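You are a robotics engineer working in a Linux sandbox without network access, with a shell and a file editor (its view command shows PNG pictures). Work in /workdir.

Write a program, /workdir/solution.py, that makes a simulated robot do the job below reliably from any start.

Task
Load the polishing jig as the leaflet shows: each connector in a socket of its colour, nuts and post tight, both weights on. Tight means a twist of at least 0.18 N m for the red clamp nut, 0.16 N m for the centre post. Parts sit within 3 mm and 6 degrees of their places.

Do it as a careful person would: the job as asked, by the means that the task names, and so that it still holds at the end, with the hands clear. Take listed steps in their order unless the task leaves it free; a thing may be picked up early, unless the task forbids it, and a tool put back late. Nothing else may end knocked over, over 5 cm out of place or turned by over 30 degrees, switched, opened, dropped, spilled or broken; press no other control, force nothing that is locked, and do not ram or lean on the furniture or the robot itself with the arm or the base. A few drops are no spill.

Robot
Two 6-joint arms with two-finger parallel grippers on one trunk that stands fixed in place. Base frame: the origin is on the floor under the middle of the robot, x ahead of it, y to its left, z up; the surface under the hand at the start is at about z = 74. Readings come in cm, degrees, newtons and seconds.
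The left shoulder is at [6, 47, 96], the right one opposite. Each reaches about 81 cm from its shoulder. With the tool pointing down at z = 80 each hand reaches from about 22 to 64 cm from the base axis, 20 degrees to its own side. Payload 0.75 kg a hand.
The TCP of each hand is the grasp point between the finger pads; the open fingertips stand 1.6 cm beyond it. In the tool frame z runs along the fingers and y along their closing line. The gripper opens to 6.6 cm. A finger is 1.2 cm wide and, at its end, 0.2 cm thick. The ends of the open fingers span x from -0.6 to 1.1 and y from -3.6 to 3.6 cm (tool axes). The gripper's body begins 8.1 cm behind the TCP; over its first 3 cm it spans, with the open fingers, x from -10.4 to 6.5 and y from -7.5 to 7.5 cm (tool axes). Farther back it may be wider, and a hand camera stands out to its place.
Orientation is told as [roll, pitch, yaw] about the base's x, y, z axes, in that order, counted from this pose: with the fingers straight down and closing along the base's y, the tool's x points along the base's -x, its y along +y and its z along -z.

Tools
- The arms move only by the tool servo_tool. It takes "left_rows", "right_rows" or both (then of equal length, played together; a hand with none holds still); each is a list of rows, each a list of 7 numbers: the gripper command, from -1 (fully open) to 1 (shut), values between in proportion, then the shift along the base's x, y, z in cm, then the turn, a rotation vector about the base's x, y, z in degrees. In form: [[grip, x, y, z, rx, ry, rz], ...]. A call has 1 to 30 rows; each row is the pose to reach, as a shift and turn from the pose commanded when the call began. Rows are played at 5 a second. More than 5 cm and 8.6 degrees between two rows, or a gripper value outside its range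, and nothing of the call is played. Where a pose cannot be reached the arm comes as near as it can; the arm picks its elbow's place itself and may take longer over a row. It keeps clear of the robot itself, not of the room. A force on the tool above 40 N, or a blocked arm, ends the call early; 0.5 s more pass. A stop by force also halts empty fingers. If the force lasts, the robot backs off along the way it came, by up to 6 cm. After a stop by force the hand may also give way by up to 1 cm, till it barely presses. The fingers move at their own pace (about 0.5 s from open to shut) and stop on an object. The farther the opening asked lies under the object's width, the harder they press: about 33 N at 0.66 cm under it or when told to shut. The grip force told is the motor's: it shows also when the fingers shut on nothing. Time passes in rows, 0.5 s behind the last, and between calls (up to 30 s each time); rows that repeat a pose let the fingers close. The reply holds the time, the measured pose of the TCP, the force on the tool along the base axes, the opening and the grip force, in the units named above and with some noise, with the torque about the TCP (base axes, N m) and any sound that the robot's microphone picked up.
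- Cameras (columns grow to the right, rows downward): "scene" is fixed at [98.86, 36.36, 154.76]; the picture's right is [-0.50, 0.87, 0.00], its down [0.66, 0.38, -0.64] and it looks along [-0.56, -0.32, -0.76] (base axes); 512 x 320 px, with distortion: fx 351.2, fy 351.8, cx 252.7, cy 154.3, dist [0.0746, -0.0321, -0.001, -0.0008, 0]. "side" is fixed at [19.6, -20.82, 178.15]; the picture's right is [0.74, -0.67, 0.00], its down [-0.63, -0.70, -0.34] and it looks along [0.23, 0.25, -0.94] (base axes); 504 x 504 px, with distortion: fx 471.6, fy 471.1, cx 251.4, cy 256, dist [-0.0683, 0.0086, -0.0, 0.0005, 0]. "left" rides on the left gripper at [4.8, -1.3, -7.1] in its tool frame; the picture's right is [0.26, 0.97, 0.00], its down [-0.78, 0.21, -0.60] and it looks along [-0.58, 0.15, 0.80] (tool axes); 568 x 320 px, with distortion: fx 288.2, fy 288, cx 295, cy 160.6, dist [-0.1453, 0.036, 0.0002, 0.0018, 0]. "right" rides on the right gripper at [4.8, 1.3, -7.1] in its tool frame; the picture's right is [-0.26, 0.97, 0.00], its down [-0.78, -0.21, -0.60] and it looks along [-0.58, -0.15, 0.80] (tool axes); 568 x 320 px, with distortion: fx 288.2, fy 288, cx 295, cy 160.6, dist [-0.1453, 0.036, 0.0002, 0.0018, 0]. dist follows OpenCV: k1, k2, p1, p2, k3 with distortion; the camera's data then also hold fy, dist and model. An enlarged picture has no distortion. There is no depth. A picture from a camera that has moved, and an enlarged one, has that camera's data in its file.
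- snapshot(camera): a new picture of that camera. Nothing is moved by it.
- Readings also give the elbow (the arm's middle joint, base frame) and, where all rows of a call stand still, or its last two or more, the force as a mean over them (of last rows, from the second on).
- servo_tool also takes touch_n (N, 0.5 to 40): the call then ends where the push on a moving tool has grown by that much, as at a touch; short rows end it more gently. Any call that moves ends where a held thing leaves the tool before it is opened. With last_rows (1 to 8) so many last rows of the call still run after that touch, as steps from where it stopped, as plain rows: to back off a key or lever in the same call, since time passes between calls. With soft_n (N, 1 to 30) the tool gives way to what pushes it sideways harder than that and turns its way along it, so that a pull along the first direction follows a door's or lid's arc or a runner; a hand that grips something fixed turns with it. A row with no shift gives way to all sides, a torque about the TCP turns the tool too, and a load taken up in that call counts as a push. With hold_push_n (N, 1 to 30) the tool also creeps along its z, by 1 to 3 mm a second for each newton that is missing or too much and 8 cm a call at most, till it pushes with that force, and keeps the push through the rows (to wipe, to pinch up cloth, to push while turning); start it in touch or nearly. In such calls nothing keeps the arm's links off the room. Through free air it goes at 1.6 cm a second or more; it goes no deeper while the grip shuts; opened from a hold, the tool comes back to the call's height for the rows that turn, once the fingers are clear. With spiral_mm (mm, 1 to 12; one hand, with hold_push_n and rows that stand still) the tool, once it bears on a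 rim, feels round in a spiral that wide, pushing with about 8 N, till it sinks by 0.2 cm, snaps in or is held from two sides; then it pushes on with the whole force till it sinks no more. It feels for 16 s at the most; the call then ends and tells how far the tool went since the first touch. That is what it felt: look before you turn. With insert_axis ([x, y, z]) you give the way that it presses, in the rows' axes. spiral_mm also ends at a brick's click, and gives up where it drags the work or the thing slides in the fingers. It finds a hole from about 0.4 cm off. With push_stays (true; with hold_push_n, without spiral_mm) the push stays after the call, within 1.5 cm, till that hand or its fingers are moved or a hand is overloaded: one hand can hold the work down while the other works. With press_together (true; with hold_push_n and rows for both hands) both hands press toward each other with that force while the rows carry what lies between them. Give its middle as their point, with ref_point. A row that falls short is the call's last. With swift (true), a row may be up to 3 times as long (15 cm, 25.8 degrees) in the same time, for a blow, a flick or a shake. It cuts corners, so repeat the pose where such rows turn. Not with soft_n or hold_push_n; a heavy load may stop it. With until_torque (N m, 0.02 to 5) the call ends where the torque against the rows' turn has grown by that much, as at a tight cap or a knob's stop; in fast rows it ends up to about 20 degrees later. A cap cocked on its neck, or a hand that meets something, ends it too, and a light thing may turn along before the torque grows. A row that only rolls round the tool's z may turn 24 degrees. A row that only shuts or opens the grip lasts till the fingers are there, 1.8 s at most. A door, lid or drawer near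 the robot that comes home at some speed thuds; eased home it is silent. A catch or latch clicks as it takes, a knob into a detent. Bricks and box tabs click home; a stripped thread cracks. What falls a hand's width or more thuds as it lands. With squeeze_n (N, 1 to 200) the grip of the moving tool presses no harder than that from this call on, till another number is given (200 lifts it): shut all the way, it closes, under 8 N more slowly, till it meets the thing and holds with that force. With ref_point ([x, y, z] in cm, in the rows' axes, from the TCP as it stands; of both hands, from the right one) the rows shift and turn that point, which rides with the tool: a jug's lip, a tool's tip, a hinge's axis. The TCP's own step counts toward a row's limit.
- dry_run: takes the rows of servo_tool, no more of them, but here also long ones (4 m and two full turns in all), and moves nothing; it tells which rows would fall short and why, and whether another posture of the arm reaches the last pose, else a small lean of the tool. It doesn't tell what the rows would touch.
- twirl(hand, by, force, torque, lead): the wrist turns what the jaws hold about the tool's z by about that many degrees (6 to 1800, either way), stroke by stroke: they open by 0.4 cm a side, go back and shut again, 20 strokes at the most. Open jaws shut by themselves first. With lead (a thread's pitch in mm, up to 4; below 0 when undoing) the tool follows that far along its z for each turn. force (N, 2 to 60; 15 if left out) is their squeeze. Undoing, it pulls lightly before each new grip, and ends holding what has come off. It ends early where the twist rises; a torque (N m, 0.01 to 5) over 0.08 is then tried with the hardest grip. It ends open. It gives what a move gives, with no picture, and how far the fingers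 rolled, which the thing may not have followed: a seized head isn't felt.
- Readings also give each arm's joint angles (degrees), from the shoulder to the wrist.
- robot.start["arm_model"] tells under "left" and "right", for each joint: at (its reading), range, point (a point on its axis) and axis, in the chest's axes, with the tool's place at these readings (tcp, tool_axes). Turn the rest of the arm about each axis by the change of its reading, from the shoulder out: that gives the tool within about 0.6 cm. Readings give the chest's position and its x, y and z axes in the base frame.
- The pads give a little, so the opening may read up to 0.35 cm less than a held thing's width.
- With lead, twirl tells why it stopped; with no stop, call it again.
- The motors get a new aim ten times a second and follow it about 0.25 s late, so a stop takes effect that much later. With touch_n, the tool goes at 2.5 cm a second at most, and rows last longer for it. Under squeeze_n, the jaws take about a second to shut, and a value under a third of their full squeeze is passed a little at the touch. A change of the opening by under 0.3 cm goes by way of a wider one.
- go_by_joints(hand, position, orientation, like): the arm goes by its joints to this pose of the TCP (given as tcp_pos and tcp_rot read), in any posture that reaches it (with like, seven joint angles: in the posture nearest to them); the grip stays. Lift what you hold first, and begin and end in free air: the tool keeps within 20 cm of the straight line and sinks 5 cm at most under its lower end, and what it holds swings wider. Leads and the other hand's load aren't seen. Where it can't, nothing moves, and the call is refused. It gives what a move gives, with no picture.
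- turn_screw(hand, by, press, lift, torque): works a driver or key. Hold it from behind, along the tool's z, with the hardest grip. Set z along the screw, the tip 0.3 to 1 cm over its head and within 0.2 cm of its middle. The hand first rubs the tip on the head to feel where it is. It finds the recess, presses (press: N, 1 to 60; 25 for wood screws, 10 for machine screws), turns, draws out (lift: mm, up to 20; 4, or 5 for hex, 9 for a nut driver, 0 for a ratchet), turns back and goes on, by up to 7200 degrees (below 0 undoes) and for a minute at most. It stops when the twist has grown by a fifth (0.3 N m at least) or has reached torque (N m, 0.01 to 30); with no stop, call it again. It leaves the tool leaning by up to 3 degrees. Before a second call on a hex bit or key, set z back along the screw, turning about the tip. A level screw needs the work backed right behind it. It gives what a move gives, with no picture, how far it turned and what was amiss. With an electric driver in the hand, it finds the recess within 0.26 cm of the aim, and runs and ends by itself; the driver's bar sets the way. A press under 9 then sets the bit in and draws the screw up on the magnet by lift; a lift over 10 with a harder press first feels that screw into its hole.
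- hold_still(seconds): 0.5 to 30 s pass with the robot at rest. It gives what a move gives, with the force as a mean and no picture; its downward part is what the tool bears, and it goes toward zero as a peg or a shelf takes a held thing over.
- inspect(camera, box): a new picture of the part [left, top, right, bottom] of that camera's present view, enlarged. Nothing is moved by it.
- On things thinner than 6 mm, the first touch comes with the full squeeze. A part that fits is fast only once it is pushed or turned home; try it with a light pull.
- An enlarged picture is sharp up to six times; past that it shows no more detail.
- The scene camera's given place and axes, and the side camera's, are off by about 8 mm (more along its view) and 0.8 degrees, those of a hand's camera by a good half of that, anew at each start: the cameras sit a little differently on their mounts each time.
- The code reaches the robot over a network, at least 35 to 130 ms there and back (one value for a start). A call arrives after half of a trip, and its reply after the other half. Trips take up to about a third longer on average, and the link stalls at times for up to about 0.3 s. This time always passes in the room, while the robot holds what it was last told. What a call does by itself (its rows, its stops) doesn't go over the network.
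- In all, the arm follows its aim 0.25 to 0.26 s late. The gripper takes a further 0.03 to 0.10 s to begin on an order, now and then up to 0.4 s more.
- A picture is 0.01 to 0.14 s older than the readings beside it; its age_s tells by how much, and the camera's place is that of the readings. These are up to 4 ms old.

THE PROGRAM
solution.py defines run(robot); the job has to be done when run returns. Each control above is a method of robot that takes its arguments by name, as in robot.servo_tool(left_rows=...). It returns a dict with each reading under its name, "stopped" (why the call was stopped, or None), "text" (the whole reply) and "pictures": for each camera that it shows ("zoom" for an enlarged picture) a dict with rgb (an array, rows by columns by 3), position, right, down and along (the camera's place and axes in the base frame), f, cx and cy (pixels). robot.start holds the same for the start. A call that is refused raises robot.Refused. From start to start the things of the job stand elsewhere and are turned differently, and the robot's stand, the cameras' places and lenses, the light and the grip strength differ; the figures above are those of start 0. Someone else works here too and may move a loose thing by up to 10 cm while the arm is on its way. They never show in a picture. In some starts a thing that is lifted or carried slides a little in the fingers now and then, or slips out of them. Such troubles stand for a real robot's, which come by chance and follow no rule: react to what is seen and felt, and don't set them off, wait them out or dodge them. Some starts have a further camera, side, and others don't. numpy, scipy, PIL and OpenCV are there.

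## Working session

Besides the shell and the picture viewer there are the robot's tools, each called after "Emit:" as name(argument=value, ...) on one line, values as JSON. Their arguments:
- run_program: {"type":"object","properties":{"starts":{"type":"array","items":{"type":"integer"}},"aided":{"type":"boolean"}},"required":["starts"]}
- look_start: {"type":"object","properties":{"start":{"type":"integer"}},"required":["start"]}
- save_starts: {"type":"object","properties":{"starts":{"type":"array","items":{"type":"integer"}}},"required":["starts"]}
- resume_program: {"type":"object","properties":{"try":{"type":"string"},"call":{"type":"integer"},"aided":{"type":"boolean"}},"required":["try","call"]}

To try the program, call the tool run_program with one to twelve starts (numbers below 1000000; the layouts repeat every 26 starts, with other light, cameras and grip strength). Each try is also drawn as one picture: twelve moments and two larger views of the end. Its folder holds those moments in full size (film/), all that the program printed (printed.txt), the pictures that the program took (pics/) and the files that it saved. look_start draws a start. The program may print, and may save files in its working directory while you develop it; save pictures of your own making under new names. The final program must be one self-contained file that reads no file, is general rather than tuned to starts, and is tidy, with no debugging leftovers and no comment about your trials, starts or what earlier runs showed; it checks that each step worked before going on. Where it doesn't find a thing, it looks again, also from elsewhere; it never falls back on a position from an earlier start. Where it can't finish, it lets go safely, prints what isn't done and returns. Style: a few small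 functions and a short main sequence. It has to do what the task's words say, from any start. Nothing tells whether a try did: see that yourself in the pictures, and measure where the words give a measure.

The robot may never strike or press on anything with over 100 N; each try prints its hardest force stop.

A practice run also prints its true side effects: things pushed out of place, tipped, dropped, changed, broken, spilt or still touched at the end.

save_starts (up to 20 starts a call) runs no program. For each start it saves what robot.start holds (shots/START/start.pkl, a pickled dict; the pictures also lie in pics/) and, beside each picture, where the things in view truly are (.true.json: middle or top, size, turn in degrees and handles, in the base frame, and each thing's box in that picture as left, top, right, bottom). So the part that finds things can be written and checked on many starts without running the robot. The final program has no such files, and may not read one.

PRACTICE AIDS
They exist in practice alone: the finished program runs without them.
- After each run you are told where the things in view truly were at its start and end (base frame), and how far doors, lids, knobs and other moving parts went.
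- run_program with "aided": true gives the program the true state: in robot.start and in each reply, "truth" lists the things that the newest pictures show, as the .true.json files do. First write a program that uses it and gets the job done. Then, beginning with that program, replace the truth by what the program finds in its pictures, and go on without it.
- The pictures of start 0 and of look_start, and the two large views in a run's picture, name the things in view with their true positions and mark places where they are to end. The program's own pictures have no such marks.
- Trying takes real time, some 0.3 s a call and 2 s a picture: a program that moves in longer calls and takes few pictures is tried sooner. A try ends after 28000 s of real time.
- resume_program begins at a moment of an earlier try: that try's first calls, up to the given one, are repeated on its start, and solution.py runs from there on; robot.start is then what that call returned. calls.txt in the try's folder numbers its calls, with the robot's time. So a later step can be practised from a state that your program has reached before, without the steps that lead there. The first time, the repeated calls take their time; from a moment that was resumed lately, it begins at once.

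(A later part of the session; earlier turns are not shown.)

```bash
cd /workdir && cat src/i_skills.py src/j_main.py
```

```text
# ---------------------------------------------------------------- taking and leaving parts

PLAY = spread(0.12, 0.12, 0.08, 0.2, 0.2, 0.6)
SLID = spread(0.3, 0.3, 0.03, 0.5, 0.5, 3)
KNOCKED = spread(0.5, 0.5, 0.2, 8, 8, 10)


def locate(hand, part, things):
    """Correct a loose part's pose from a new picture, first that of the rack if it stands in one."""
    rack = part.base
    if rack and not hand.spot(rack, hand.unsure(rack.T) + SLID, things):
        raise Trouble("the rack is not where it was")
    doubt = spread(0.08, 0.08, 0.03, 0.5, 0.5, 2) if rack else hand.unsure(part.T) + SLID
    if not hand.spot(part, doubt, things, None if rack else KNOCKED):
        raise Trouble("the part is not where it was")


def pick(hand, part, grip, things):
    """Take a part with that grasp. Tells False if it lies so differently that another grasp may be needed."""
    width, planned = GRIPS[part.kind].widths[grip[0]], part.T
    grasp = lambda: tools_for(part, part.T)[grip]
    set_jaws(hand, gape(width))
    travel(hand, grasp() @ BACK, things)
    locate(hand, part, things)
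    if norm(gap(part.T, planned) / (0.8, 0.8, 0.8, 8, 8, 8)) > 1:
        return False
    glide(hand, grasp() @ pose((0, 0, -2.5)))
    if not hand.spot(part, spread(0.05, 0.05, 0.02, 0.3, 0.3, 1), things):
        raise Trouble("the part is not where it was")
    glide(hand, grasp(), 0.6)
    settle(hand, grasp(), pose(TIP))
    set_jaws(hand, 0)
    hand.take(part, width)
    glide(hand, raised(hand.tool, 3), 0.6)
    hand.feel(things)
    return True


def let_go(hand):
    """Open the fingers round the load."""
    hand.held.T, hand.held = hand.tool @ hand.hold, None
    set_jaws(hand, gape(hand.width))


def set_down(hand, end, things):
    """Leave the load on the table at that pose."""
    part, goal = hand.held, lambda height: raised(end @ inv(hand.hold), height)
    travel(hand, goal(3), things)
    hand.feel(things)
    glide(hand, goal(0.5), 0.6)
    settle(hand, goal(0.4), hand.hold)
    hand.tap(1.2)
    let_go(hand)
    glide(hand, hand.tool @ BACK)
    if not hand.spot(part, SLID, things, KNOCKED):
        things.remove(part)


# ---------------------------------------------------------------- fitting parts to the jig

PECKS = [np.zeros(3)] * 2 + [carry(spin(2, 137.5 * k), (0.045 * np.sqrt(k), 0, 0)) for k in range(1, 25)]


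class Seat(Thing):
    """Where a part belongs, how far above that it first meets the jig, and whether it is screwed down."""

    def __init__(self, name, kind, jig, local, entry):
        super().__init__(SHAPES[kind], jig.T @ local, kind, jig)
        self.name, self.entry, self.threaded = name, entry, kind in ("nut", "post")


def seats_of(jig):
    """All seats, in the leaflet's order."""
    stations = STATIONS.items()
    return [*(Seat(f"a {c} connector", c, jig, at @ socket, 1.1) for c, at in stations for socket in SOCKETS),
            *(Seat(f"the bar on the {c} connectors", "bar", jig, raised(at, 2.46), 2.14) for c, at in stations),
            *(Seat(f"the nut at the {c} connectors", "nut", jig, raised(at, 3.26), 0.6) for c, at in stations),
            Seat("the centre post", "post", jig, np.eye(4), 0.6),
            Seat("the lower weight", "weight", jig, pose(UP * 7.68), 3.92),
            Seat("the upper weight", "weight", jig, pose(UP * 9.08), 2.52)]


def sight_jig(hand, jig, things, doubt=None):
    """Correct the jig's pose to where this hand sees it. Tells whether enough of it was in view."""
    fit = hand.sight(jig, PLAY + hand.unsure(jig.T) if doubt is None else doubt, things)
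    if fit.score > 0.7 and fit.count > 120:
        jig.T = fit.T
    return fit.score > 0.7 and fit.count > 120


def approach(hand, goal, jig, things):
    """Come to a tool pose over the jig by way of one, further back, from which the jig is seen."""
    behind = -unit((goal() @ hand.mount)[:3, 2] * (1, 1, 0))
    marks = carry(jig.T, jig.shape.edges[::10, :3])
    for far in range(3, 24, 2):
        T = pose(behind * far + UP * 1.5) @ goal()
        if hand.true.room(T) > 2 and hand.camera.shows(marks, T @ hand.mount) > 0.8 \
                and leeway(hand, hand.true.joints(T[None]), things) > 0.8:
            travel(hand, T, things)
            sight_jig(hand, jig, things)
            break
    travel(hand, goal(), things)
    sight_jig(hand, jig, things, PLAY / 3)


def peck(hand, goal):
    """Hover with the load just over where the goal puts it, and come down lightly."""
    drift = hand.drift()
    over = pose(drift * 0.2 / drift[2]) @ goal
    glide(hand, raised(over, 0.1), 0.6)
    settle(hand, over, hand.hold)
    hand.tap(0.65)


def sink(hand, goal):
    """Press the load down toward a goal till it stays. Tells how far above the goal that is."""
    above = lambda: gap(hand.tool @ hand.hold, goal @ hand.hold)[2]
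    stalls = 0
    while stalls < 2:
        height = above()
        hand.trim(raised(goal, max(height - 0.35 - 0.25 * stalls, -0.3 - 0.2 * stalls)), hand.hold, FINE, pressing=True)
        stalls = stalls + 1 if height - above() < 0.1 else 0
    return above()


def insert(hand, seat, things):
    """Peck round the seat till the load slips home or, if threaded, drops onto the start of its thread."""
    jig = seat.base
    goal = lambda height=seat.entry + 0.7: raised(seat.T @ inv(hand.hold), height)
    approach(hand, goal, jig, things)
    for aside in PECKS:
        hand.feel(things, jig)
        peck(hand, pose(aside) @ goal(seat.entry))
        hand.feel(things, jig)
        miss = gap(hand.tool @ hand.hold, seat.T)
        if seat.threaded and norm(miss[:2]) < 0.05 and miss[2] < seat.entry:
            return
        if not seat.threaded and miss[2] < seat.entry - 0.15 and sink(hand, goal(0)) < 0.3:
            return
        glide(hand, goal(), 0.6)
    raise Trouble("it would not go on")


def gauge(hand, part, seat, things):
    """How high a part stands over its seat; None if it is not seen upright there."""
    sight_jig(hand, seat.base, things, PLAY)
    part.T = raised(seat.T, gap(part.T, seat.T)[2])
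    views = hand.onlooker.views(seat.base, carry(part.T, part.shape.edges[:, :3]), hand.body() + things)
    fit = hand.sight(part, spread(0.04, 0.04, 0.3, 1.5, 1.5, 2), things, views=views)
    if fit.score < 0.55 or fit.count < 30 or tilt_of(inv(seat.T) @ fit.T) > 5:
        return None
    part.T = raised(seat.T, gap(fit.T, seat.T)[2])
    return gap(fit.T, seat.T)[2]


def check(hand, part, seat, things):
    """Make sure that a part sits on its seat, with looks from elsewhere if the first leaves doubt."""
    for turn in (None, -40, 40):
        if turn is not None:
            goal = outlook(hand, seat.T[:3, 3], things, turn, 20, 20)
            if goal is None:
                continue
            travel(hand, goal, things)
        height = gauge(hand, part, seat, things)
        if height is not None and abs(height) < 0.22:
            part.T = seat.T
            return
    raise Trouble("it does not sit right")


# ---------------------------------------------------------------- screwing

def widest_arc(hands, part, seat, things):
    """Hand and slant for the longest clockwise stroke on a part, and the azimuths where it starts and ends."""
    others, arcs = [thing for thing in things if thing is not part], []
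    for hand in hands:
        costs = grasp_costs(hand, part, pose(seat.T[:3, 3]), others)
        worst = np.maximum.accumulate([np.roll(costs, k, axis=0) for k in range(10)])
        worth = np.where(worst < 7, 15 * np.arange(10)[:, None, None] - 4 * worst, -np.inf)
        steps, azimuth, slant = np.unravel_index(worth.argmax(), worth.shape)
        arcs.append((worth.max(), hand, slant, AZIMUTHS[azimuth], AZIMUTHS[azimuth] - 15 * steps))
    worth, *arc = max(arcs, key=lambda arc: arc[0])
    if worth < 0:
        raise Trouble("no room to turn it")
    return arc


def orbit(hand, part, start, angle, pace=6):
    """Turn the tool from a pose about the upright through a part. Tells the twist that it then reads."""
    centre = pose(part.T[:3, 3])
    turns = spin(2, np.linspace(0, angle, int(abs(angle) / pace) + 2)[1:])
    hand.follow(hand.true.joints(centre @ turns @ inv(centre) @ start))
    return hand.reply[hand.name + "_torque"][2]


def screw(hand, part, seat, slant, first, last, things):
    """Turn a part down its thread, stroke by stroke, and in small steps at the end, till it is tight."""
    grasp = lambda azimuth: pose(part.T[:3, 3]) @ spin(2, azimuth) @ GRIPS[part.kind].poses[0, slant]
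    hand.width, twists = GRIPS[part.kind].widths[0], [0.0]
    set_jaws(hand, gape(hand.width))
    approach(hand, lambda: grasp(first) @ BACK, seat.base, things)
    glide(hand, grasp(first), 0.8)
    for stroke in range(3300 // (first - last)):
        if stroke % 4 == 0:
            height = gauge(hand, part, seat, things)
            if height is None or height > max(seat.entry + 0.1 - stroke * (first - last) / 3600, 0.25):
                raise Trouble("it does not go down its thread")
        settle(hand, grasp(first), pose(TIP), FINE * 2)
        set_jaws(hand, 0)
        if not hand.holds():
            raise Trouble("the fingers missed it")
        step = 15 if gap(part.T, seat.T)[2] < 0.07 or max(twists) > LOADED else first - last
        for azimuth in range(first, last, -step):
            twists.append(orbit(hand, part, grasp(azimuth), -step))
            if twists[-1] > TIGHT or np.sum(np.array(twists) > LOADED) > 10:
                return set_jaws(hand, gape(hand.width))
        set_jaws(hand, gape(hand.width))
        part.T = raised(part.T, (last - first) / 3600)
        orbit(hand, part, grasp(last), first - last, 7)
    raise Trouble("it did not get tight")


LOADED, TIGHT = 0.24, 0.34


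def mount(hands, hand, seat, things):
    """Fit the load to its seat, screw it down if it is threaded, and see that it sits there."""
    part = hand.held
    insert(hand, seat, things)
    if seat.threaded:
        orbit(hand, part, hand.tool, -45, 4)
    let_go(hand)
    part.rest_on(seat.base)
    glide(hand, hand.tool @ BACK)
    if seat.threaded:
        hand, *arc = widest_arc(hands, part, seat, things)
        park([other for other in hands if other is not hand], things)
        screw(hand, part, seat, *arc, things)
        glide(hand, hand.tool @ BACK)
    check(hand, part, seat, things)


# ---------------------------------------------------------------- the job

WANTED = {"leaflet": 1, "rack": 1, "nut rest": 1, "post rest": 1, "weight": 2, "nut": 3, "bar": 3, "post": 1,
          **dict.fromkeys(PLASTIC, 2)}


def next_leg(hands, seat, things):
    """The part that is easiest to bring to a seat, with the hand, grasp and end of its next leg."""
    is_free = lambda part: part.kind == seat.kind and part.base is not seat.base
    if not any(map(is_free, things)):
        survey(hands, things, WANTED)
    legs = [(*plan(hands, part, seat, things, direct=True), part) for part in things if is_free(part)]
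    if not legs:
        raise Trouble("no such part was found")
    if min(leg[0] for leg in legs) > DETOUR + 4:
        legs = [(*plan(hands, part, seat, things), part) for part in things if is_free(part)]
    cost, *leg = min(legs, key=lambda leg: leg[0])
    if not np.isfinite(cost):
        raise Trouble("no way to reach it")
    return leg


def clear_off(hands, things):
    """Put down what the hands hold, and take them out of the way."""
    for hand in hands:
        if hand.held and hand.holds():
            glide(hand, raised(hand.tool, 6))
            hand.swing(hand.joints)
            set_down(hand, nearest_stopover(hand, things), things)
        hand.held = None
        if hand.tool[2, 3] < TABLE + 20:
            set_jaws(hand, gape(hand.opening))
            glide(hand, hand.tool @ BACK)
        park([hand], things)
        hand.swing(hand.told.joints(parking(hand)))


def fill(hands, seat, things):
    """Bring a part to a seat, by as many legs and tries as it takes."""
    for _ in range(8):
        part = None
        try:
            hand, grip, end, part = next_leg(hands, seat, things)
            park([other for other in hands if other is not hand], things)
            arrives = norm(gap(end, seat.T)[:3]) < 0.1
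            if pick(hand, part, grip, things):
                if arrives:
                    seat.T = end
                    return mount(hands, hand, seat, things)
                set_down(hand, end, things)
        except Trouble as trouble:
            print(f"Trouble with {seat.name}: {trouble}.")
            clear_off(hands, things)
            if part:
                gone = part.base if part.base and part.base.kind == "rack" else part
                things[:] = [thing for thing in things if gone not in (thing, thing.base)]
            survey(hands, things, WANTED)
    raise Trouble("it did not work in several tries")


def get_ready(hands, things):
    """Find the jig and all other things, and teach the arms. Tells the jig."""
    for hand in hands:
        hand.swing(hand.told.joints(parking(hand)))
    jig = find_jig(hands)
    things.append(jig)
    for wanted in ({"leaflet": 1}, {"rack": 1}, WANTED):
        survey(hands, things, wanted)
    for hand in hands:
        study(hand, jig, things, LOW_LOOKS, TABLE)
    hands[0].onlooker.views(jig, jig.T[None, :3, 3], things)
    return jig


def run(robot):
    onlooker = Onlooker(robot)
    hands, things, left = [Hand(robot, name, onlooker) for name in ("left", "right")], [STAND], ["the whole job"]
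    try:
        seats = seats_of(get_ready(hands, things))
        for k, seat in enumerate(seats):
            left = [later.name for later in seats[k:]]
            fill(hands, seat, things)
        print("The jig is loaded.")
    except Trouble as trouble:
        print(f"Stopped: {trouble}. Not done: {', '.join(left)}.")
    clear_off(hands, things)
```

```bash
cd /workdir && cat mk.sh dev/hook.py dev/x2.py dev/x3.py dev/e17.py dev/ed.py dev/env.py dev/show.py; python3 ranges.py; ls runs | tail -12
```

```text
#!/bin/bash
cat src/*.py dev/hook.py "$@" > solution.py; python3 -m py_compile solution.py

import pickle,time,os
np.set_printoptions(precision=2, suppress=True, linewidth=200)
LOG=[];PICS=[]
_print=print; _TR=open('trace.txt','w',buffering=1)
def print(*a):
    _print(*a,file=_TR)
    if str(a[0]).startswith(('Trouble','Stopped','The jig','cpu')): _print(f'c{len(LOG)}',*a)
class Spy:
    def __init__(s,r): s.r=r; s.start=r.start; s.Refused=r.Refused; s.n=0
    def __getattr__(s,k):
        f=getattr(s.r,k)
        def g(**kw):
            o=f(**kw); s.n+=1
            LOG.append(dict(call=k,kw=kw,o={a:b for a,b in o.items() if a!='pictures'}))
            return o
        return g
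def dump(**kw): pickle.dump(dict(log=LOG,pics=PICS,**kw),open('log.pkl','wb'))
def drawn(view,shape,T,others,label):
    im=(255*view.rgb**.8).astype(np.uint8); e=Edges(view,shape,T,others)
    if len(e.pixels)>2:
        e.seek(2)
        for u,ok in zip(e.pixels,e.found(np.zeros(6))):
            cv2.circle(im,tuple((u*16).round().astype(int).tolist()),10,(255,255,0) if ok else (255,0,255),-1,cv2.LINE_AA,4)
    cv2.putText(im,label,(4,14),0,.5,(255,255,255),1); return im
def note(views,shape,guess,doubt,others,f):
    raw=lambda v: dict(raw=cv2.imencode('.png',(v.rgb*255).round().astype(np.uint8))[1],T=v.T,f=v.f,centre=v.centre)
    PICS.append(dict(views=[raw(v) for v in views],guess=guess,doubt=doubt,shape=name_of(shape),others=[(name_of(t.shape),t.T) for t in others],fit=f.T,score=f.score,count=f.count,log=len(LOG)))
    print(f'    #{len(PICS)-1} c{len(LOG)} {name_of(shape)}{"*"*len(views)} {f.score:.2f}/{f.count}',gap(f.T,guess))
_find=find; DEPTH=[0]
def find(views,shape,guess,doubt,others=(),*a,**k):
    DEPTH[0]+=1; f=_find(views,shape,guess,doubt,others,*a,**k); DEPTH[0]-=1
    if not DEPTH[0]: note(views,shape,guess,doubt,others,f)
    return f
def snap(v,**k):
    PICS.append(dict(views=[dict(raw=cv2.imencode('.png',(v.rgb*255).round().astype(np.uint8))[1],T=v.T,f=v.f,centre=v.centre)],log=len(LOG),**k))

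def name_of(shape):
    for k,v in {**SHAPES,'stand':STAND.shape}.items():
        if v is shape: return k
    if len(shape.firsts)==4 and shape.low[2]<-20: return 'palm%d'%(1 if shape.skin[shape.skin[:,0]>6,1].mean()>0 else -1)
    return round(2*np.abs(shape.skin[np.abs(shape.skin[:,2]-TIP[2])<.02,1]).min(),2) if (np.abs(shape.skin[:,2]-TIP[2])<.02).any() else None

_ov=Overview.__init__
def _ovi(s,hand):
    _ov(s,hand); snap(s.view,shape='overview',tool=hand.tool,opening=hand.opening,side=hand.side); print(f'  #{len(PICS)-1} overview',hand.name,hand.tool[:3,3])
Overview.__init__=_ovi
START={}
KIND={'clamp bar':'bar','red clamp nut':'nut','centre post':'post','ring weight':'weight','blue stub connector':'blue','teal stub connector':'teal','beige stub connector':'beige','connector rack':'rack'}
run1=run
def run(robot):
    t=time.process_time()
    try: run1(Spy(robot))
    finally: dump(); print('cpu',round(time.process_time()-t),'pics',len(PICS))
def outside(robot,cam,P,half):
    c=Camera(type('R',(),dict(start=START or robot.start)),cam); c.robot=robot; r=c.take(c.T,np.array([P],float),half); snap(View(r))
def save(name,hands,things):
    pickle.dump(dict(n=len(LOG),on={k:v for k,v in hands[0].onlooker.__dict__.items() if k!='robot'},hands=[{k:v for k,v in h.__dict__.items() if k in("width",'aim','joints','opening','grip','heading','lags','doubt','mount','told_mount','hold','mounts','lessons')}|dict(errors=h.true.errors,held=things.index(h.held) if h.held else None,camera={k:v for k,v in h.camera.__dict__.items() if k!='robot'}) for h in hands],things=[(t.kind,t.T,things.index(t.base) if t.base else None) for t in things]),open(f'state_{name}.pkl','wb')); print('CHECKPOINT',name,len(LOG))
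def restore(robot,path):
    START.update(pickle.load(open('/workdir/shots/%d/start.pkl'%(int(path.split('start')[1].split('/')[0])%26),'rb')))
    d=pickle.load(open(path,'rb')); hands=[]; on=Onlooker.__new__(Onlooker); on.__dict__.update(d['on']); on.robot=robot
    things=[STAND if k=='stand' else Thing(SHAPES[k],T,k) for k,T,b in d['things']]
    for t,(k,T,b) in zip(things,d['things']):
        if b is not None: t.rest_on(things[b])
    for name,v in zip(('left','right'),d['hands']):
        h=Hand.__new__(Hand); h.robot,h.name,h.side=robot,name,1 if name=='right' else -1
        h.told,h.true,h.palm=Linkage(h.side),Linkage(h.side,v.pop('errors')),palm_shape(h.side)
        h.camera=Camera.__new__(Camera); h.camera.__dict__.update(v.pop('camera')); h.camera.robot=robot; h.onlooker=on
        h.__dict__.update(v); h.held=None if h.held is None else things[h.held]; hands.append(h)
    return hands,things
import inspect as _insp
def trace(name,show=lambda *a,**k:''):
    f=globals()[name]
    def g(*a,**k):
        t=time.process_time(); print(f'> {name} c{len(LOG)}',show(*a,**k))
        r=f(*a,**k)
        return r
    globals()[name]=g
def after(name,show):
    f=globals()[name]
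    def g(*a,**k):
        r=f(*a,**k); print(f'  < {name} c{len(LOG)}',show(r,*a,**k)); return r
    globals()[name]=g
trace('pick',lambda h,p,g,t:f'{h.name} {p.kind} az{AZIMUTHS[g[0]]} sl{SLANTS[g[1]]} {p.T[:3,3]} tilt {tilt_of(p.T):.0f}')
trace('insert',lambda h,s,t:f'{s.name} az{heading_of(h.tool[:,2]):.0f}')
trace('set_down',lambda h,e,t:f'{e[:3,3]} tilt {tilt_of(e):.0f}'); trace('survey',lambda h,t,w:[k for k in w if sum(x.kind==k for x in t)<w[k]])
after('peck',lambda r,h,g:f'{gap(h.tool@h.hold,g@h.hold)}')
after('sink',lambda r,h,g:f'{gap(h.tool@h.hold,g@h.hold)}')
after('gauge',lambda r,*a:r if r is None else round(r,2))
after('widest_arc',lambda r,*a:(r[0].name,SLANTS[r[1]],r[2],r[3]))
after('next_leg',lambda r,*a:f'cpu {time.process_time():.0f}')
_orbit=orbit
def orbit(hand,part,start,angle,*a):
    r=_orbit(hand,part,start,angle,*a)
    if angle<0: print(f'  orbit c{len(LOG)} to {heading_of(hand.tool[:,2]):.0f}',np.array(hand.reply[hand.name+'_torque']),hand.opening)
    return r
_fill=fill; DONE=[]
def fill(hands,seat,things):
    print(f'== {seat.name} c{len(LOG)}'); _fill(hands,seat,things); DONE.append(seat.name); save(f's{len(DONE)}',hands,things)
_ready=get_ready
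def get_ready(hands,things):
    j=_ready(hands,things); save('survey',hands,things); return j
def resume(robot,path,first):
    hands,things=restore(robot,path); jig=next(t for t in things if t.kind=='jig'); DONE.extend([0]*first)
    for h in hands: h.__dict__.setdefault('width',0)
    for seat in seats_of(jig)[first:]: fill(hands,seat,things)
    clear_off(hands,things)
def probe(hands,seat,things,n):
    while True:
        hand,grip,end,part=next_leg(hands,seat,things); park([o for o in hands if o is not hand],things)
        if pick(hand,part,grip,things):
            if norm(gap(end,seat.T)[:3])<.1: break
            set_down(hand,end,things)
    seat.T=end; jig=seat.base
    goal=lambda height=seat.entry+.7: raised(seat.T@inv(hand.hold),height)
    approach(hand,goal,jig,things); hand.feel(things,jig); grip=carry(hand.hold,GRIPS[part.kind].point)
    print('PROBE',part.kind,hand.name,heading_of(hand.tool[:,2]),tilt_of(hand.tool@DOWN))
    for k in range(n):
        aside=carry(spin(2,137.5*k),((0,.25,0,.1,0,.15)[k%6],0,0))
        hand.feel(things,jig); c=len(LOG); peck(hand,pose(aside)@goal(seat.entry)); a=gap(hand.tool@hand.hold,seat.T); lv=carry(hand.tool,grip)[2]-seat.T[2,3]-GRIPS[part.kind].point[2]
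        hand.feel(things,jig); print('DATA',part.kind,k,len(LOG)-c,'aside',aside[:2],'arm',a[:3],f'level {lv:.3f}','seen',gap(hand.tool@hand.hold,seat.T))
        glide(hand,goal(),.6)
    return hand
def run1(robot):
    on=Onlooker(robot); hands=[Hand(robot,n,on) for n in('left','right')]; things=[STAND]; seats=seats_of(get_ready(hands,things))
    fill(hands,seats[4],things)
    hand=probe(hands,seats[10],things,8); part=hand.held
    insert(hand,seats[10],things); orbit(hand,part,hand.tool,-45,4); let_go(hand); part.rest_on(seats[10].base); glide(hand,hand.tool@BACK); gauge(hand,part,seats[10],things)
    save('nut',hands,things)
    hand=probe(hands,seats[12],things,8); save('post',hands,things); mount(hands,hand,seats[12],things); save('screwed',hands,things)
    for s in seats[13:]: fill(hands,s,things)
    clear_off(hands,things)
def sub(f,a,b,n=1):
    s=open(f).read(); assert s.count(a)>=1,(f,a); open(f,'w').write(s.replace(a,b,n))
def between(f,a,b,new):
    s=open(f).read(); i=s.index(a); j=s.index(b,i) if b else len(s); open(f,'w').write(s[:i]+new+s[j:])
import sys,pickle,time,glob,os; sys.path.insert(0,'/workdir/dev'); sys.path.insert(0,'/workdir'); from mont import mont
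if os.path.exists("/workdir/tmp/m.png"): os.remove("/workdir/tmp/m.png")
for f in sorted(glob.glob('/workdir/src/*.py'))+['/workdir/dev/viz.py']: exec(compile(open(f).read(),f,'exec'))
np.set_printoptions(precision=2, suppress=True, linewidth=200)
RUNS={}
def log(run):
    if run not in RUNS: RUNS[run]=pickle.load(open(f'/workdir/runs/{run}/log.pkl','rb'))
    return RUNS[run]
PALMS={'palm1':palm_shape(1),'palm-1':palm_shape(-1)}
def named(n): return jaws(float(n)) if not isinstance(n,str) else SHAPES.get(n) or PALMS.get(n) or STAND.shape
def load(run,i):
    p=dict(log(run)['pics'][i]); p['views']=[View(dict(rgb=cv2.imdecode(v['raw'],1),f=v['f'],cx=v['centre'][0],cy=v['centre'][1]),v['T']) for v in p.get('views',[p])]
    p['others']=[Thing(named(n),T,n) for n,T in p.get('others',[]) if n is not None]
    return type('P',(),p)
exec('def drawn('+open('/workdir/dev/hook.py').read().split('def drawn(')[1].split('def note(')[0])
exec(open('/workdir/dev/env.py').read())
ims=[]; args=sys.argv[1:]; cols=int(args.pop()) if args[-1].isdigit() else 4
for run,idx in zip(args[::2],args[1::2]):
    for i in eval(idx):
        p=load(run,i)
        for v in p.views:
            if hasattr(p,'fit'): im=drawn(v,named(p.shape),p.fit,p.others,f'{i} c{p.log} {p.score:.2f}/{p.count}')
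            else: im=(255*v.rgb**.8).astype(np.uint8); cv2.putText(im,f'{i} c{p.log}',(4,14),0,.5,(255,255,255),1)
            ims.append(im)
w=min(568,1500//cols); mont(ims,cols,'/workdir/tmp/m.png',(w,int(w*.63)))
 0 n=16 rack (46,28,-92) bar (27,19) (62,34) (59,19) nut (62,-5) (43,-35) (56,-9) post (35,-21 z74.0) w (62,-21) (53,-37)  set() {0}
 1 n=16 rack (47,27,-90) bar (29,2) (68,28) (63,12) nut (64,-5) (53,-29) (39,-17) post (40,-4 z74.0) w (33,-29) (50,-36)  set() {0}
 2 n=16 rack  bar (60,22) (72,40) (61,36) nut (34,-23) (34,15) (54,-22) post (39,18 z74.0) w (36,-1) (61,-12)  {'jig plate'} {0, 180}
 3 n=16 rack (44,20,-77) bar (65,39) (69,27) (39,32) nut (42,5) (57,-10) (62,-9) post (55,-44 z74.0) w (67,-35) (48,-40)  set() {0}
 4 n=16 rack  bar (34,11) (32,5) (36,-5) nut (38,5) (52,-43) (36,-28) post (60,-20 z74.0) w (36,-20) (68,-37)  {'jig plate'} {0}
 5 n=16 rack (51,29,-84) bar (51,16) (42,16) (63,-8) nut (38,-28) (63,-40) (73,-21) post (37,1 z74.0) w (62,-30) (52,-34)  set() {0}
 6 n=16 rack  bar (48,27) (36,9) (54,-28) nut (32,-7) (39,-18) (61,-26) post (61,-16 z74.0) w (26,-28) (42,-46)  {'nut board'} {0}
 7 n=16 rack (48,25,-70) bar (66,27) (65,10) (40,1) nut (48,-26) (34,-27) (33,-9) post (58,-34 z74.0) w (61,-13) (55,-24)  set() {0}
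 8 n=16 rack  bar (41,26) (38,41) (62,12) nut (54,-29) (34,-27) (51,-39) post (37,-12 z74.0) w (62,-13) (68,-28)  {'nut board'} {0}
 9 n=16 rack (40,15,-114) bar (55,26) (35,-9) (64,19) nut (60,-24) (59,6) (58,-50) post (64,-9 z74.0) w (58,-37) (65,-46)  set() {0}
10 n=16 rack  bar (57,16) (63,23) (61,-17) nut (29,-10) (43,-29) (50,-26) post (31,-28 z74.0) w (62,-5) (56,-29)  {'jig plate'} {0}
11 n=16 rack  bar (67,21) (32,12) (61,-21) nut (62,4) (62,-30) (61,-1) post (58,9 z74.0) w (53,-38) (70,-50)  {'nut board'} {0}
12 n=16 rack  bar (56,50) (51,41) (71,34) nut (69,14) (42,11) (35,-26) post (69,-28 z74.0) w (58,-19) (36,1)  {'nut board'} {0}
13 n=16 rack (56,20,-78) bar (52,38) (42,-11) (35,18) nut (68,-29) (62,-28) (69,-38) post (44,-37 z74.0) w (36,-24) (67,-14)  set() {0}
14 n=16 rack  bar (60,33) (63,6) (63,-11) nut (45,-9) (57,-10) (38,-21) post (62,-17 z74.0) w (32,-27) (32,4)  {'nut board'} {0}
15 n=16 rack  bar (44,2) (43,-8) (67,-8) nut (62,5) (36,-17) (75,-50) post (60,-36 z74.0) w (67,-20) (50,-48)  {'jig plate'} {0}
16 n=16 rack  bar (48,24) (60,2) (62,-21) nut (53,-38) (61,-6) (43,-22) post (63,-13 z74.0) w (62,-30) (32,-23)  {'nut board'} {0}
17 n=16 rack  bar (62,18) (42,17) (50,35) nut (56,-42) (66,-16) (55,-21) post (41,0 z74.0) w (39,-13) (40,-26)  {'nut board'} {0, 156}
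18 n=16 rack  bar (33,6) (56,27) (63,-12) nut (51,-40) (32,-22) (31,-16) post (37,-2 z74.0) w (73,-35) (57,-36)  {'nut board'} {0}
19 n=16 rack (44,25,-84) bar (62,20) (40,14) (36,2) nut (63,-4) (28,-25) (58,-31) post (44,-43 z74.0) w (61,12) (51,-29)  set() {0}
20 n=16 rack  bar (39,15) (53,44) (36,5) nut (28,-25) (51,-31) (54,-24) post (60,-9 z74.0) w (54,-40) (63,-20)  {'jig plate'} {0}
21 n=16 rack (38,8,-81) bar (58,5) (50,17) (41,19) nut (65,-51) (52,-40) (54,-47) post (56,-20 z74.0) w (34,-8) (63,-42)  set() {0}
22 n=16 rack  bar (69,28) (41,26) (59,33) nut (61,-18) (53,-35) (43,-40) post (62,-5 z74.0) w (36,-31) (64,-25)  {'nut board'} {0}
23 n=16 rack (52,24,-93) bar (39,5) (61,36) (36,11) nut (37,-8) (35,-27) (55,-13) post (38,-16 z74.0) w (59,-24) (71,-21)  set() {0, 162}
24 n=16 rack  bar (36,17) (46,12) (64,9) nut (42,-42) (37,-16) (65,-20) post (35,-10 z74.0) w (58,-35) (66,-36)  {'nut board'} {0, 180}
25 n=16 rack  bar (62,31) (37,-1) (31,28) nut (63,2) (41,-21) (60,-14) post (61,-25 z74.0) w (62,-6) (69,-31)  {'jig plate'} {0}
{('red clamp nut', (2.6, 2.6, 2.9), (73.9, 77.6)), ('blue stub connector', (1.0, 0.8, 4.6), (74.6, 79.2)), ('teal stub connector', (1.0, 0.8, 4.6), (74.6, 79.2)), ('nut board', (16.4, 4.8, 1.3), (74.0, 75.3)), ('centre post', (3.0, 3.0, 11.6), (74.0, 85.6)), ('jig plate', (12.9, 11.2, 5.1), (75.0, 80.1)), ('red clamp nut', (2.6, 2.6, 2.9), (73.8, 77.9)), ('beige stub connector', (1.0, 0.8, 4.6), (74.6, 79.2)), ('connector rack', (12.4, 9.0, 1.4), (74.0, 75.4)), ('ring weight', (4.8, 4.8, 1.4), (74.0, 75.4)), ('clamp bar', (5.6, 1.8, 0.8), (74.0, 74.8)), ('red clamp nut', (2.6, 2.6, 2.9), (74.0, 76.9)), ('red clamp nut', (2.6, 2.6, 2.9), (74.6, 77.5))}
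024_start0
025_start0
025_start17
026_start0
026_start1
026_start3
027_start0
027_start1
027_start3
027_start5
027_start8
027_start9
```

```bash
cd /workdir && for s in 0 3 5 8; do echo == $s; grep -E "DATA|PROBE|gauge|Trouble" runs/027_start$s/trace.txt | cut -c1-200; done; ls runs/027_start3 runs/027_start3/film | head -50
```

```text
== 0
  < gauge c160 0.01
PROBE nut right 73.85379819077305 34.12765098573181
DATA nut 0 9 aside [0. 0.] arm [0.08 0.15 0.58] level 0.583 seen [ 0.05  0.05  0.57 -0.41  0.25 -0.67]
DATA nut 1 7 aside [-0.18  0.17] arm [-0.04  0.26  0.66] level 0.662 seen [-0.02  0.3   0.66  0.82 -0.22 -0.19]
DATA nut 2 15 aside [0. 0.] arm [0.05 0.01 0.58] level 0.623 seen [ 0.04  0.02  0.57  0.23  0.12 -0.28]
DATA nut 3 15 aside [0.06 0.08] arm [0.1  0.12 0.49] level 0.593 seen [ 0.04  0.02  0.56  0.16  0.12 -0.18]
DATA nut 4 15 aside [0. 0.] arm [0.01 0.03 0.53] level 0.612 seen [-0.01  0.    0.53 -0.01  0.21 -0.36]
DATA nut 5 14 aside [ 0.13 -0.08] arm [0.03 0.01 0.53] level 0.611 seen [-0.01 -0.    0.52 -0.17  0.15 -0.94]
DATA nut 6 15 aside [0. 0.] arm [0.08 0.13 0.5 ] level 0.627 seen [-0.    0.05  0.55  0.    0.18 -0.57]
DATA nut 7 12 aside [-0.12 -0.22] arm [-0.04 -0.02  0.51] level 0.621 seen [-0.05  0.02  0.52  0.01  0.   -0.76]
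== 3
  < gauge c177 0.05
PROBE nut left -13.599723373594044 24.021293240089484
DATA nut 0 7 aside [0. 0.] arm [0.03 0.01 0.58] level 0.585 seen [0.01 0.   0.62 0.23 0.9  0.32]
DATA nut 1 8 aside [-0.18  0.17] arm [-0.02  0.02  0.6 ] level 0.620 seen [0.02 0.04 0.57 0.11 0.53 0.1 ]
DATA nut 2 12 aside [0. 0.] arm [ 0.12 -0.03  0.56] level 0.633 seen [-0.   -0.04  0.62 -0.06  1.3   0.09]
DATA nut 3 12 aside [0.06 0.08] arm [ 0.16 -0.01  0.69] level 0.694 seen [-0.02  0.06  0.64  2.5   5.43  0.44]
DATA nut 4 8 aside [0. 0.] arm [0.01 0.02 0.62] level 0.706 seen [0.02 0.02 0.6  0.18 0.44 0.4 ]
DATA nut 5 8 aside [ 0.13 -0.08] arm [ 0.21 -0.04  0.7 ] level 0.797 seen [-0.01  0.04  0.68  2.13  5.58  0.28]
DATA nut 6 15 aside [0. 0.] arm [ 0.12 -0.02  0.61] level 0.721 seen [ 0.   -0.01  0.62  0.14  1.07  0.41]
DATA nut 7 7 aside [-0.12 -0.22] arm [-0.16 -0.38  0.7 ] level 0.817 seen [-0.15 -0.35  0.7  -0.14  0.76 -0.28]
  < gauge c321 0.55
PROBE post right 75.325441223977 39.293862328750386
DATA post 0 12 aside [0. 0.] arm [0.09 0.26 0.59] level 0.609 seen [ 0.13  0.26  0.61  1.04 -0.13 -0.54]
DATA post 1 12 aside [-0.18  0.17] arm [-0.    0.18  0.56] level 0.553 seen [ 0.08  0.22  0.63  2.39 -0.7   0.45]
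DATA post 2 10 aside [0. 0.] arm [0.21 0.11 0.64] level 0.556 seen [ 0.15  0.44  0.58  3.65 -1.73 -1.61]
DATA post 3 15 aside [0.06 0.08] arm [0.22 0.3  0.65] level 0.736 seen [ 0.27  0.39  0.67  5.09 -4.86 -1.71]
DATA post 4 15 aside [0. 0.] arm [0.15 0.24 0.56] level 0.690 seen [ 0.03 -0.01  0.58  3.64 -3.98 -1.1 ]
DATA post 5 15 aside [ 0.13 -0.08] arm [ 0.03 -0.1   0.59] level 0.692 seen [ 0.05  0.04  0.64  6.33 -4.5  -2.07]
DATA post 6 14 aside [0. 0.] arm [-0.11  0.01  0.39] level 0.409 seen [  0.36   1.66   0.91  20.6  -11.38  -2.24]
DATA post 7 10 aside [-0.12 -0.22] arm [0.43 0.36 5.34] level 4.913 seen [  0.46   0.35   5.28  15.41 -15.66  -0.82]
== 5
  < gauge c167 0.0
PROBE nut right 73.84788302225574 28.813881245187368
DATA nut 0 7 aside [0. 0.] arm [0.03 0.06 0.53] level 0.530 seen [ 0.08  0.07  0.5  -0.08  0.16  0.07]
DATA nut 1 10 aside [-0.18  0.17] arm [-0.13  0.2   0.67] level 0.710 seen [-0.03  0.28  0.64  2.4  -1.36  0.26]
DATA nut 2 8 aside [0. 0.] arm [0.08 0.16 0.51] level 0.603 seen [ 0.05  0.11  0.52 -0.13  0.26 -0.25]
DATA nut 3 12 aside [0.06 0.08] arm [0.12 0.16 0.53] level 0.628 seen [ 0.12  0.14  0.53 -0.    0.36 -0.17]
DATA nut 4 8 aside [0. 0.] arm [0.01 0.07 0.51] level 0.644 seen [0.03 0.08 0.51 0.   0.26 0.19]
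DATA nut 5 13 aside [ 0.13 -0.08] arm [0.09 0.04 0.55] level 0.661 seen [ 0.08  0.07  0.53 -0.04  0.3  -0.43]
DATA nut 6 15 aside [0. 0.] arm [0.05 0.12 0.52] level 0.677 seen [ 0.04  0.12  0.52  0.07  0.39 -0.11]
DATA nut 7 9 aside [-0.12 -0.22] arm [0.02 0.03 0.54] level 0.691 seen [ 0.04  0.09  0.53  0.15  0.39 -0.23]
== 8
  < gauge c161 0.01
PROBE nut right 73.98529642025558 34.4725968001751
DATA nut 0 10 aside [0. 0.] arm [0.02 0.02 0.53] level 0.525 seen [ 0.03  0.04  0.51 -0.51  0.07 -0.26]
DATA nut 1 12 aside [-0.18  0.17] arm [-0.27  0.24  0.64] level 0.631 seen [-0.3   0.1   0.59 -3.92  1.73  0.71]
DATA nut 2 6 aside [0. 0.] arm [0.07 0.06 0.51] level 0.585 seen [ 0.04 -0.05  0.58 -0.15  0.38  0.24]
DATA nut 3 12 aside [0.06 0.08] arm [0.05 0.11 0.54] level 0.593 seen [ 0.01 -0.01  0.54  0.03  0.27 -0.01]
DATA nut 4 15 aside [0. 0.] arm [0.05 0.05 0.53] level 0.595 seen [ 0.02 -0.03  0.57  0.31  0.07 -0.81]
DATA nut 5 12 aside [ 0.13 -0.08] arm [0.03 0.06 0.51] level 0.624 seen [-0.01  0.02  0.51 -0.05  0.19  0.25]
DATA nut 6 7 aside [0. 0.] arm [0.03 0.14 0.44] level 0.624 seen [ 0.01  0.01  0.51 -0.03  0.17 -0.53]
DATA nut 7 8 aside [-0.12 -0.22] arm [-0.02  0.07  0.54] level 0.737 seen [-0.02  0.04  0.52  0.08 -0.    0.12]
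runs/027_start3:
calls.txt
film
film.png
log.pkl
pics
printed.txt
solution.py
state_nut.pkl
state_post.pkl
state_s1.pkl
state_survey.pkl
trace.txt

runs/027_start3/film:
00_0s.png
01_45s.png
02_67s.png
03_106s.png
04_160s.png
05_229s.png
06_290s.png
07_401s.png
08_554s.png
09_732s.png
10_815s.png
11_934s.png
```

View /workdir/start0/pics/000_scene.png

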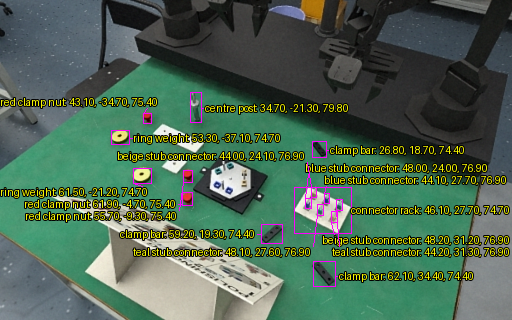

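```bash
cd /workdir && awk '/PROBE post/,0' runs/027_start3/trace.txt | cut -c1-170 | head -70; cat runs/027_start3/printed.txt | tail -30 | cut -c1-250
```

```text
PROBE post right 75.325441223977 39.293862328750386
    #153 c340 jig* 0.94/841 [-0.   -0.01  0.01 -0.01  0.01 -0.  ]
    #154 c340 post** 0.82/299 [ 0.02  0.03 -0.02 -0.04 -0.01  0.06]
  < peck c350 [ 0.09  0.26 -0.01  0.61  0.26 -0.46]
    #155 c352 jig* 0.93/839 [ 0.02 -0.01  0.   -0.    0.01  0.26]
    #156 c352 post** 0.80/292 [ 0.03 -0.    0.01  0.43 -0.37  0.02]
DATA post 0 12 aside [0. 0.] arm [0.09 0.26 0.59] level 0.609 seen [ 0.13  0.26  0.61  1.04 -0.13 -0.54]
    #157 c355 jig* 0.93/844 [-0.   -0.    0.    0.    0.    0.01]
    #158 c355 post** 0.79/300 [ 0.09  0.37  0.02  3.3  -0.88 -0.09]
  < peck c365 [ 0.18  0.01 -0.04  1.26  0.07  0.32]
    #159 c367 jig* 0.93/856 [-0.06 -0.04 -0.   -0.01 -0.01 -0.21]
    #160 c367 post** 0.81/318 [ 0.07  0.03  0.07  1.08 -0.77  0.19]
DATA post 1 12 aside [-0.18  0.17] arm [-0.    0.18  0.56] level 0.553 seen [ 0.08  0.22  0.63  2.39 -0.7   0.45]
    #161 c370 jig* 0.92/913 [-0.01  0.   -0.03  0.05 -0.01 -0.  ]
    #162 c370 post** 0.64/343 [ 0.27  0.62  0.01  3.41 -1.47  0.79]
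  < peck c378 [ 0.21  0.11  0.04  2.23 -2.32 -1.57]
    #163 c380 jig* 0.89/830 [-0.    0.    0.02  0.2  -0.12  0.03]
    #164 c380 post** 0.72/392 [-0.05  0.28 -0.06  1.4   0.56  0.05]
DATA post 2 10 aside [0. 0.] arm [0.21 0.11 0.64] level 0.556 seen [ 0.15  0.44  0.58  3.65 -1.73 -1.61]
    #165 c383 jig* 0.93/851 [ 0.04  0.05  0.02 -0.33 -0.34  0.07]
    #166 c383 post** 0.54/428 [ 0.27  0.63 -0.11  4.97 -2.11  0.11]
  < peck c396 [ 0.16  0.23  0.05  5.37 -4.98 -1.7 ]
    #167 c398 jig* 0.93/856 [-0.03 -0.04 -0.03  0.08  0.34 -0.14]
    #168 c398 post** 0.66/427 [ 0.02  0.09 -0.   -0.32  0.11  0.  ]
DATA post 3 15 aside [0.06 0.08] arm [0.22 0.3  0.65] level 0.736 seen [ 0.27  0.39  0.67  5.09 -4.86 -1.71]
    #169 c401 jig* 0.91/888 [ 0.01  0.03 -0.02 -0.    0.11  0.  ]
    #170 c401 post** 0.62/425 [ 0.04  0.04 -0.04  0.05  0.14  0.05]
  < peck c414 [ 0.15  0.24 -0.04  4.57 -4.43 -1.18]
    #171 c416 jig* 0.93/847 [ 0.01 -0.02  0.01  0.03  0.01 -0.01]
    #172 c416 post** 0.70/424 [-0.15 -0.24 -0.   -0.94  0.42  0.08]
DATA post 4 15 aside [0. 0.] arm [0.15 0.24 0.56] level 0.690 seen [ 0.03 -0.01  0.58  3.64 -3.98 -1.1 ]
    #173 c419 jig* 0.92/866 [ 0.    0.01  0.01 -0.03  0.   -0.  ]
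    #174 c419 post** 0.67/423 [ 0.1   0.08  0.02 -0.21 -0.25  0.07]
  < peck c432 [-0.09 -0.02 -0.01  3.79 -3.82 -1.61]
    #175 c434 jig* 0.92/838 [-0.01 -0.04 -0.    0.04  0.    0.02]
    #176 c434 post** 0.76/427 [-0.02  0.14  0.05  2.5  -0.68 -0.35]
DATA post 5 15 aside [ 0.13 -0.08] arm [ 0.03 -0.1   0.59] level 0.692 seen [ 0.05  0.04  0.64  6.33 -4.5  -2.07]
    #177 c437 jig* 0.92/880 [-0.    0.01  0.01 -0.04  0.01  0.04]
    #178 c437 post** 0.72/401 [ 0.32  0.69  0.01  4.83 -2.26  0.25]
  < peck c449 [-0.11  0.01 -0.21  6.85 -7.73 -2.41]
    #179 c451 jig* 0.93/863 [-0.    0.03 -0.03 -0.01  0.01 -0.01]
    #180 c451 post** 0.77/463 [ 0.45  1.67  0.54 13.63 -3.98  0.86]
DATA post 6 14 aside [0. 0.] arm [-0.11  0.01  0.39] level 0.409 seen [  0.36   1.66   0.91  20.6  -11.38  -2.24]
    #181 c454 jig* 0.89/771 [-0.    0.01 -0.02 -0.02 -0.02  0.04]
    #182 c454 post** 0.25/519 [-0.14  0.02  0.02 -0.15  1.43  0.03]
  < peck c462 [  0.54   0.59   4.74  15.43 -15.62  -0.76]
    #183 c464 jig* 0.92/1025 [ 0.   -0.01  0.02  0.08  0.01 -0.07]
    #184 c464 post** 0.28/507 [-0.5  -0.2  -0.24 -2.05  4.49  0.61]
DATA post 7 10 aside [-0.12 -0.22] arm [0.43 0.36 5.34] level 4.913 seen [  0.46   0.35   5.28  15.41 -15.66  -0.82]
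CHECKPOINT post 465
> insert c465 the centre post az86
    #185 c467 jig* 0.72/382 [-0.06 -0.12 -0.05 -0.08  0.05  0.02]
    #186 c469 jig* 0.73/202 [ 0.06  0.06  0.09 -0.04 -0.03 -0.04]
    #187 c471 jig* 0.88/792 [-0.01  0.04 -0.04  0.02 -0.02  0.1 ]
    #188 c471 post** 0.30/528 [ 0.1  -0.18 -0.01 -1.04 -0.51 -0.24]
  < peck c479 [  0.65   0.45   7.19  16.51 -17.61  -1.46]
    #189 c481 jig* 0.92/1031 [ 0.   -0.01  0.02  0.09 -0.   -0.09]
    #190 c481 post** 0.25/505 [-0.02  0.07  0.08  0.36  0.45  0.2 ]
    #191 c484 jig* 0.92/759 [-0.    0.02 -0.03 -0.08 -0.03  0.08]
    #192 c484 post** 0.25/531 [-0.46 -0.06 -0.02 -0.92  4.28  0.1 ]
  < peck c497 [  0.32   0.12   3.32  15.06 -15.15  -1.34]
    #193 c499 jig* 0.92/989 [ 0.01 -0.    0.03  0.04  0.02 -0.07]
    #194 c499 post** 0.29/507 [-0.02  0.19  0.15  1.24  0.44  0.57]
    #195 c502 jig* 0.91/764 [-0.01  0.01 -0.03 -0.04 -0.02  0.07]
    #196 c502 post** 0.23/511 [-0.47  0.05 -0.04  0.84  3.51 -0.01]
  < peck c510 [  0.39   0.27   6.44  16.05 -17.1   -1.81]
    #197 c512 jig* 0.91/1031 [ 0.   -0.01  0.02  0.1   0.02 -0.09]
    #198 c512 post** 0.28/501 [-0.36  0.1  -0.04 -0.41  3.19  1.31]
    #199 c515 jig* 0.91/758 [ 0.    0.03 -0.02 -0.08 -0.01  0.08]
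    #200 c515 post** 0.31/520 [-0.16 -0.15  0.   -1.32  1.48 -0.03]
c723 cpu 98 pics 259
Traceback (most recent call last):
  File "solution.py", line 1686, in run
    try: run1(Spy(robot))
         ~~~~^^^^^^^^^^^^
  File "solution.py", line 1763, in run1
    hand=probe(hands,seats[12],things,8); save('post',hands,things); mount(hands,hand,seats[12],things); save('screwed',hands,things)
                                                                     ~~~~~^^^^^^^^^^^^^^^^^^^^^^^^^^^^^
  File "solution.py", line 1534, in mount
    insert(hand, seat, things)
    ~~~~~~^^^^^^^^^^^^^^^^^^^^
  File "solution.py", line 1709, in g
    r=f(*a,**k)
  File "solution.py", line 1445, in insert
    glide(hand, goal(), 0.6)
    ~~~~~^^^^^^^^^^^^^^^^^^^
  File "solution.py", line 1024, in glide
    hand.follow(hand.true.joints(path))
    ~~~~~~~~~~~^^^^^^^^^^^^^^^^^^^^^^^^
  File "solution.py", line 641, in follow
    self.play(aims)
    ~~~~~~~~~^^^^^^
  File "solution.py", line 625, in play
    raise Trouble("the arm was " + self.reply["stopped"])
<run_path>.Trouble: the arm was stopped in row 9 (right hand): the arm was blocked; the commanded pose is now the measured one
```

```bash
cd /workdir && python3 dev/show.py 027_start3 '[154,156,158,160,162,164]' 4
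```

```text
(no output)
```

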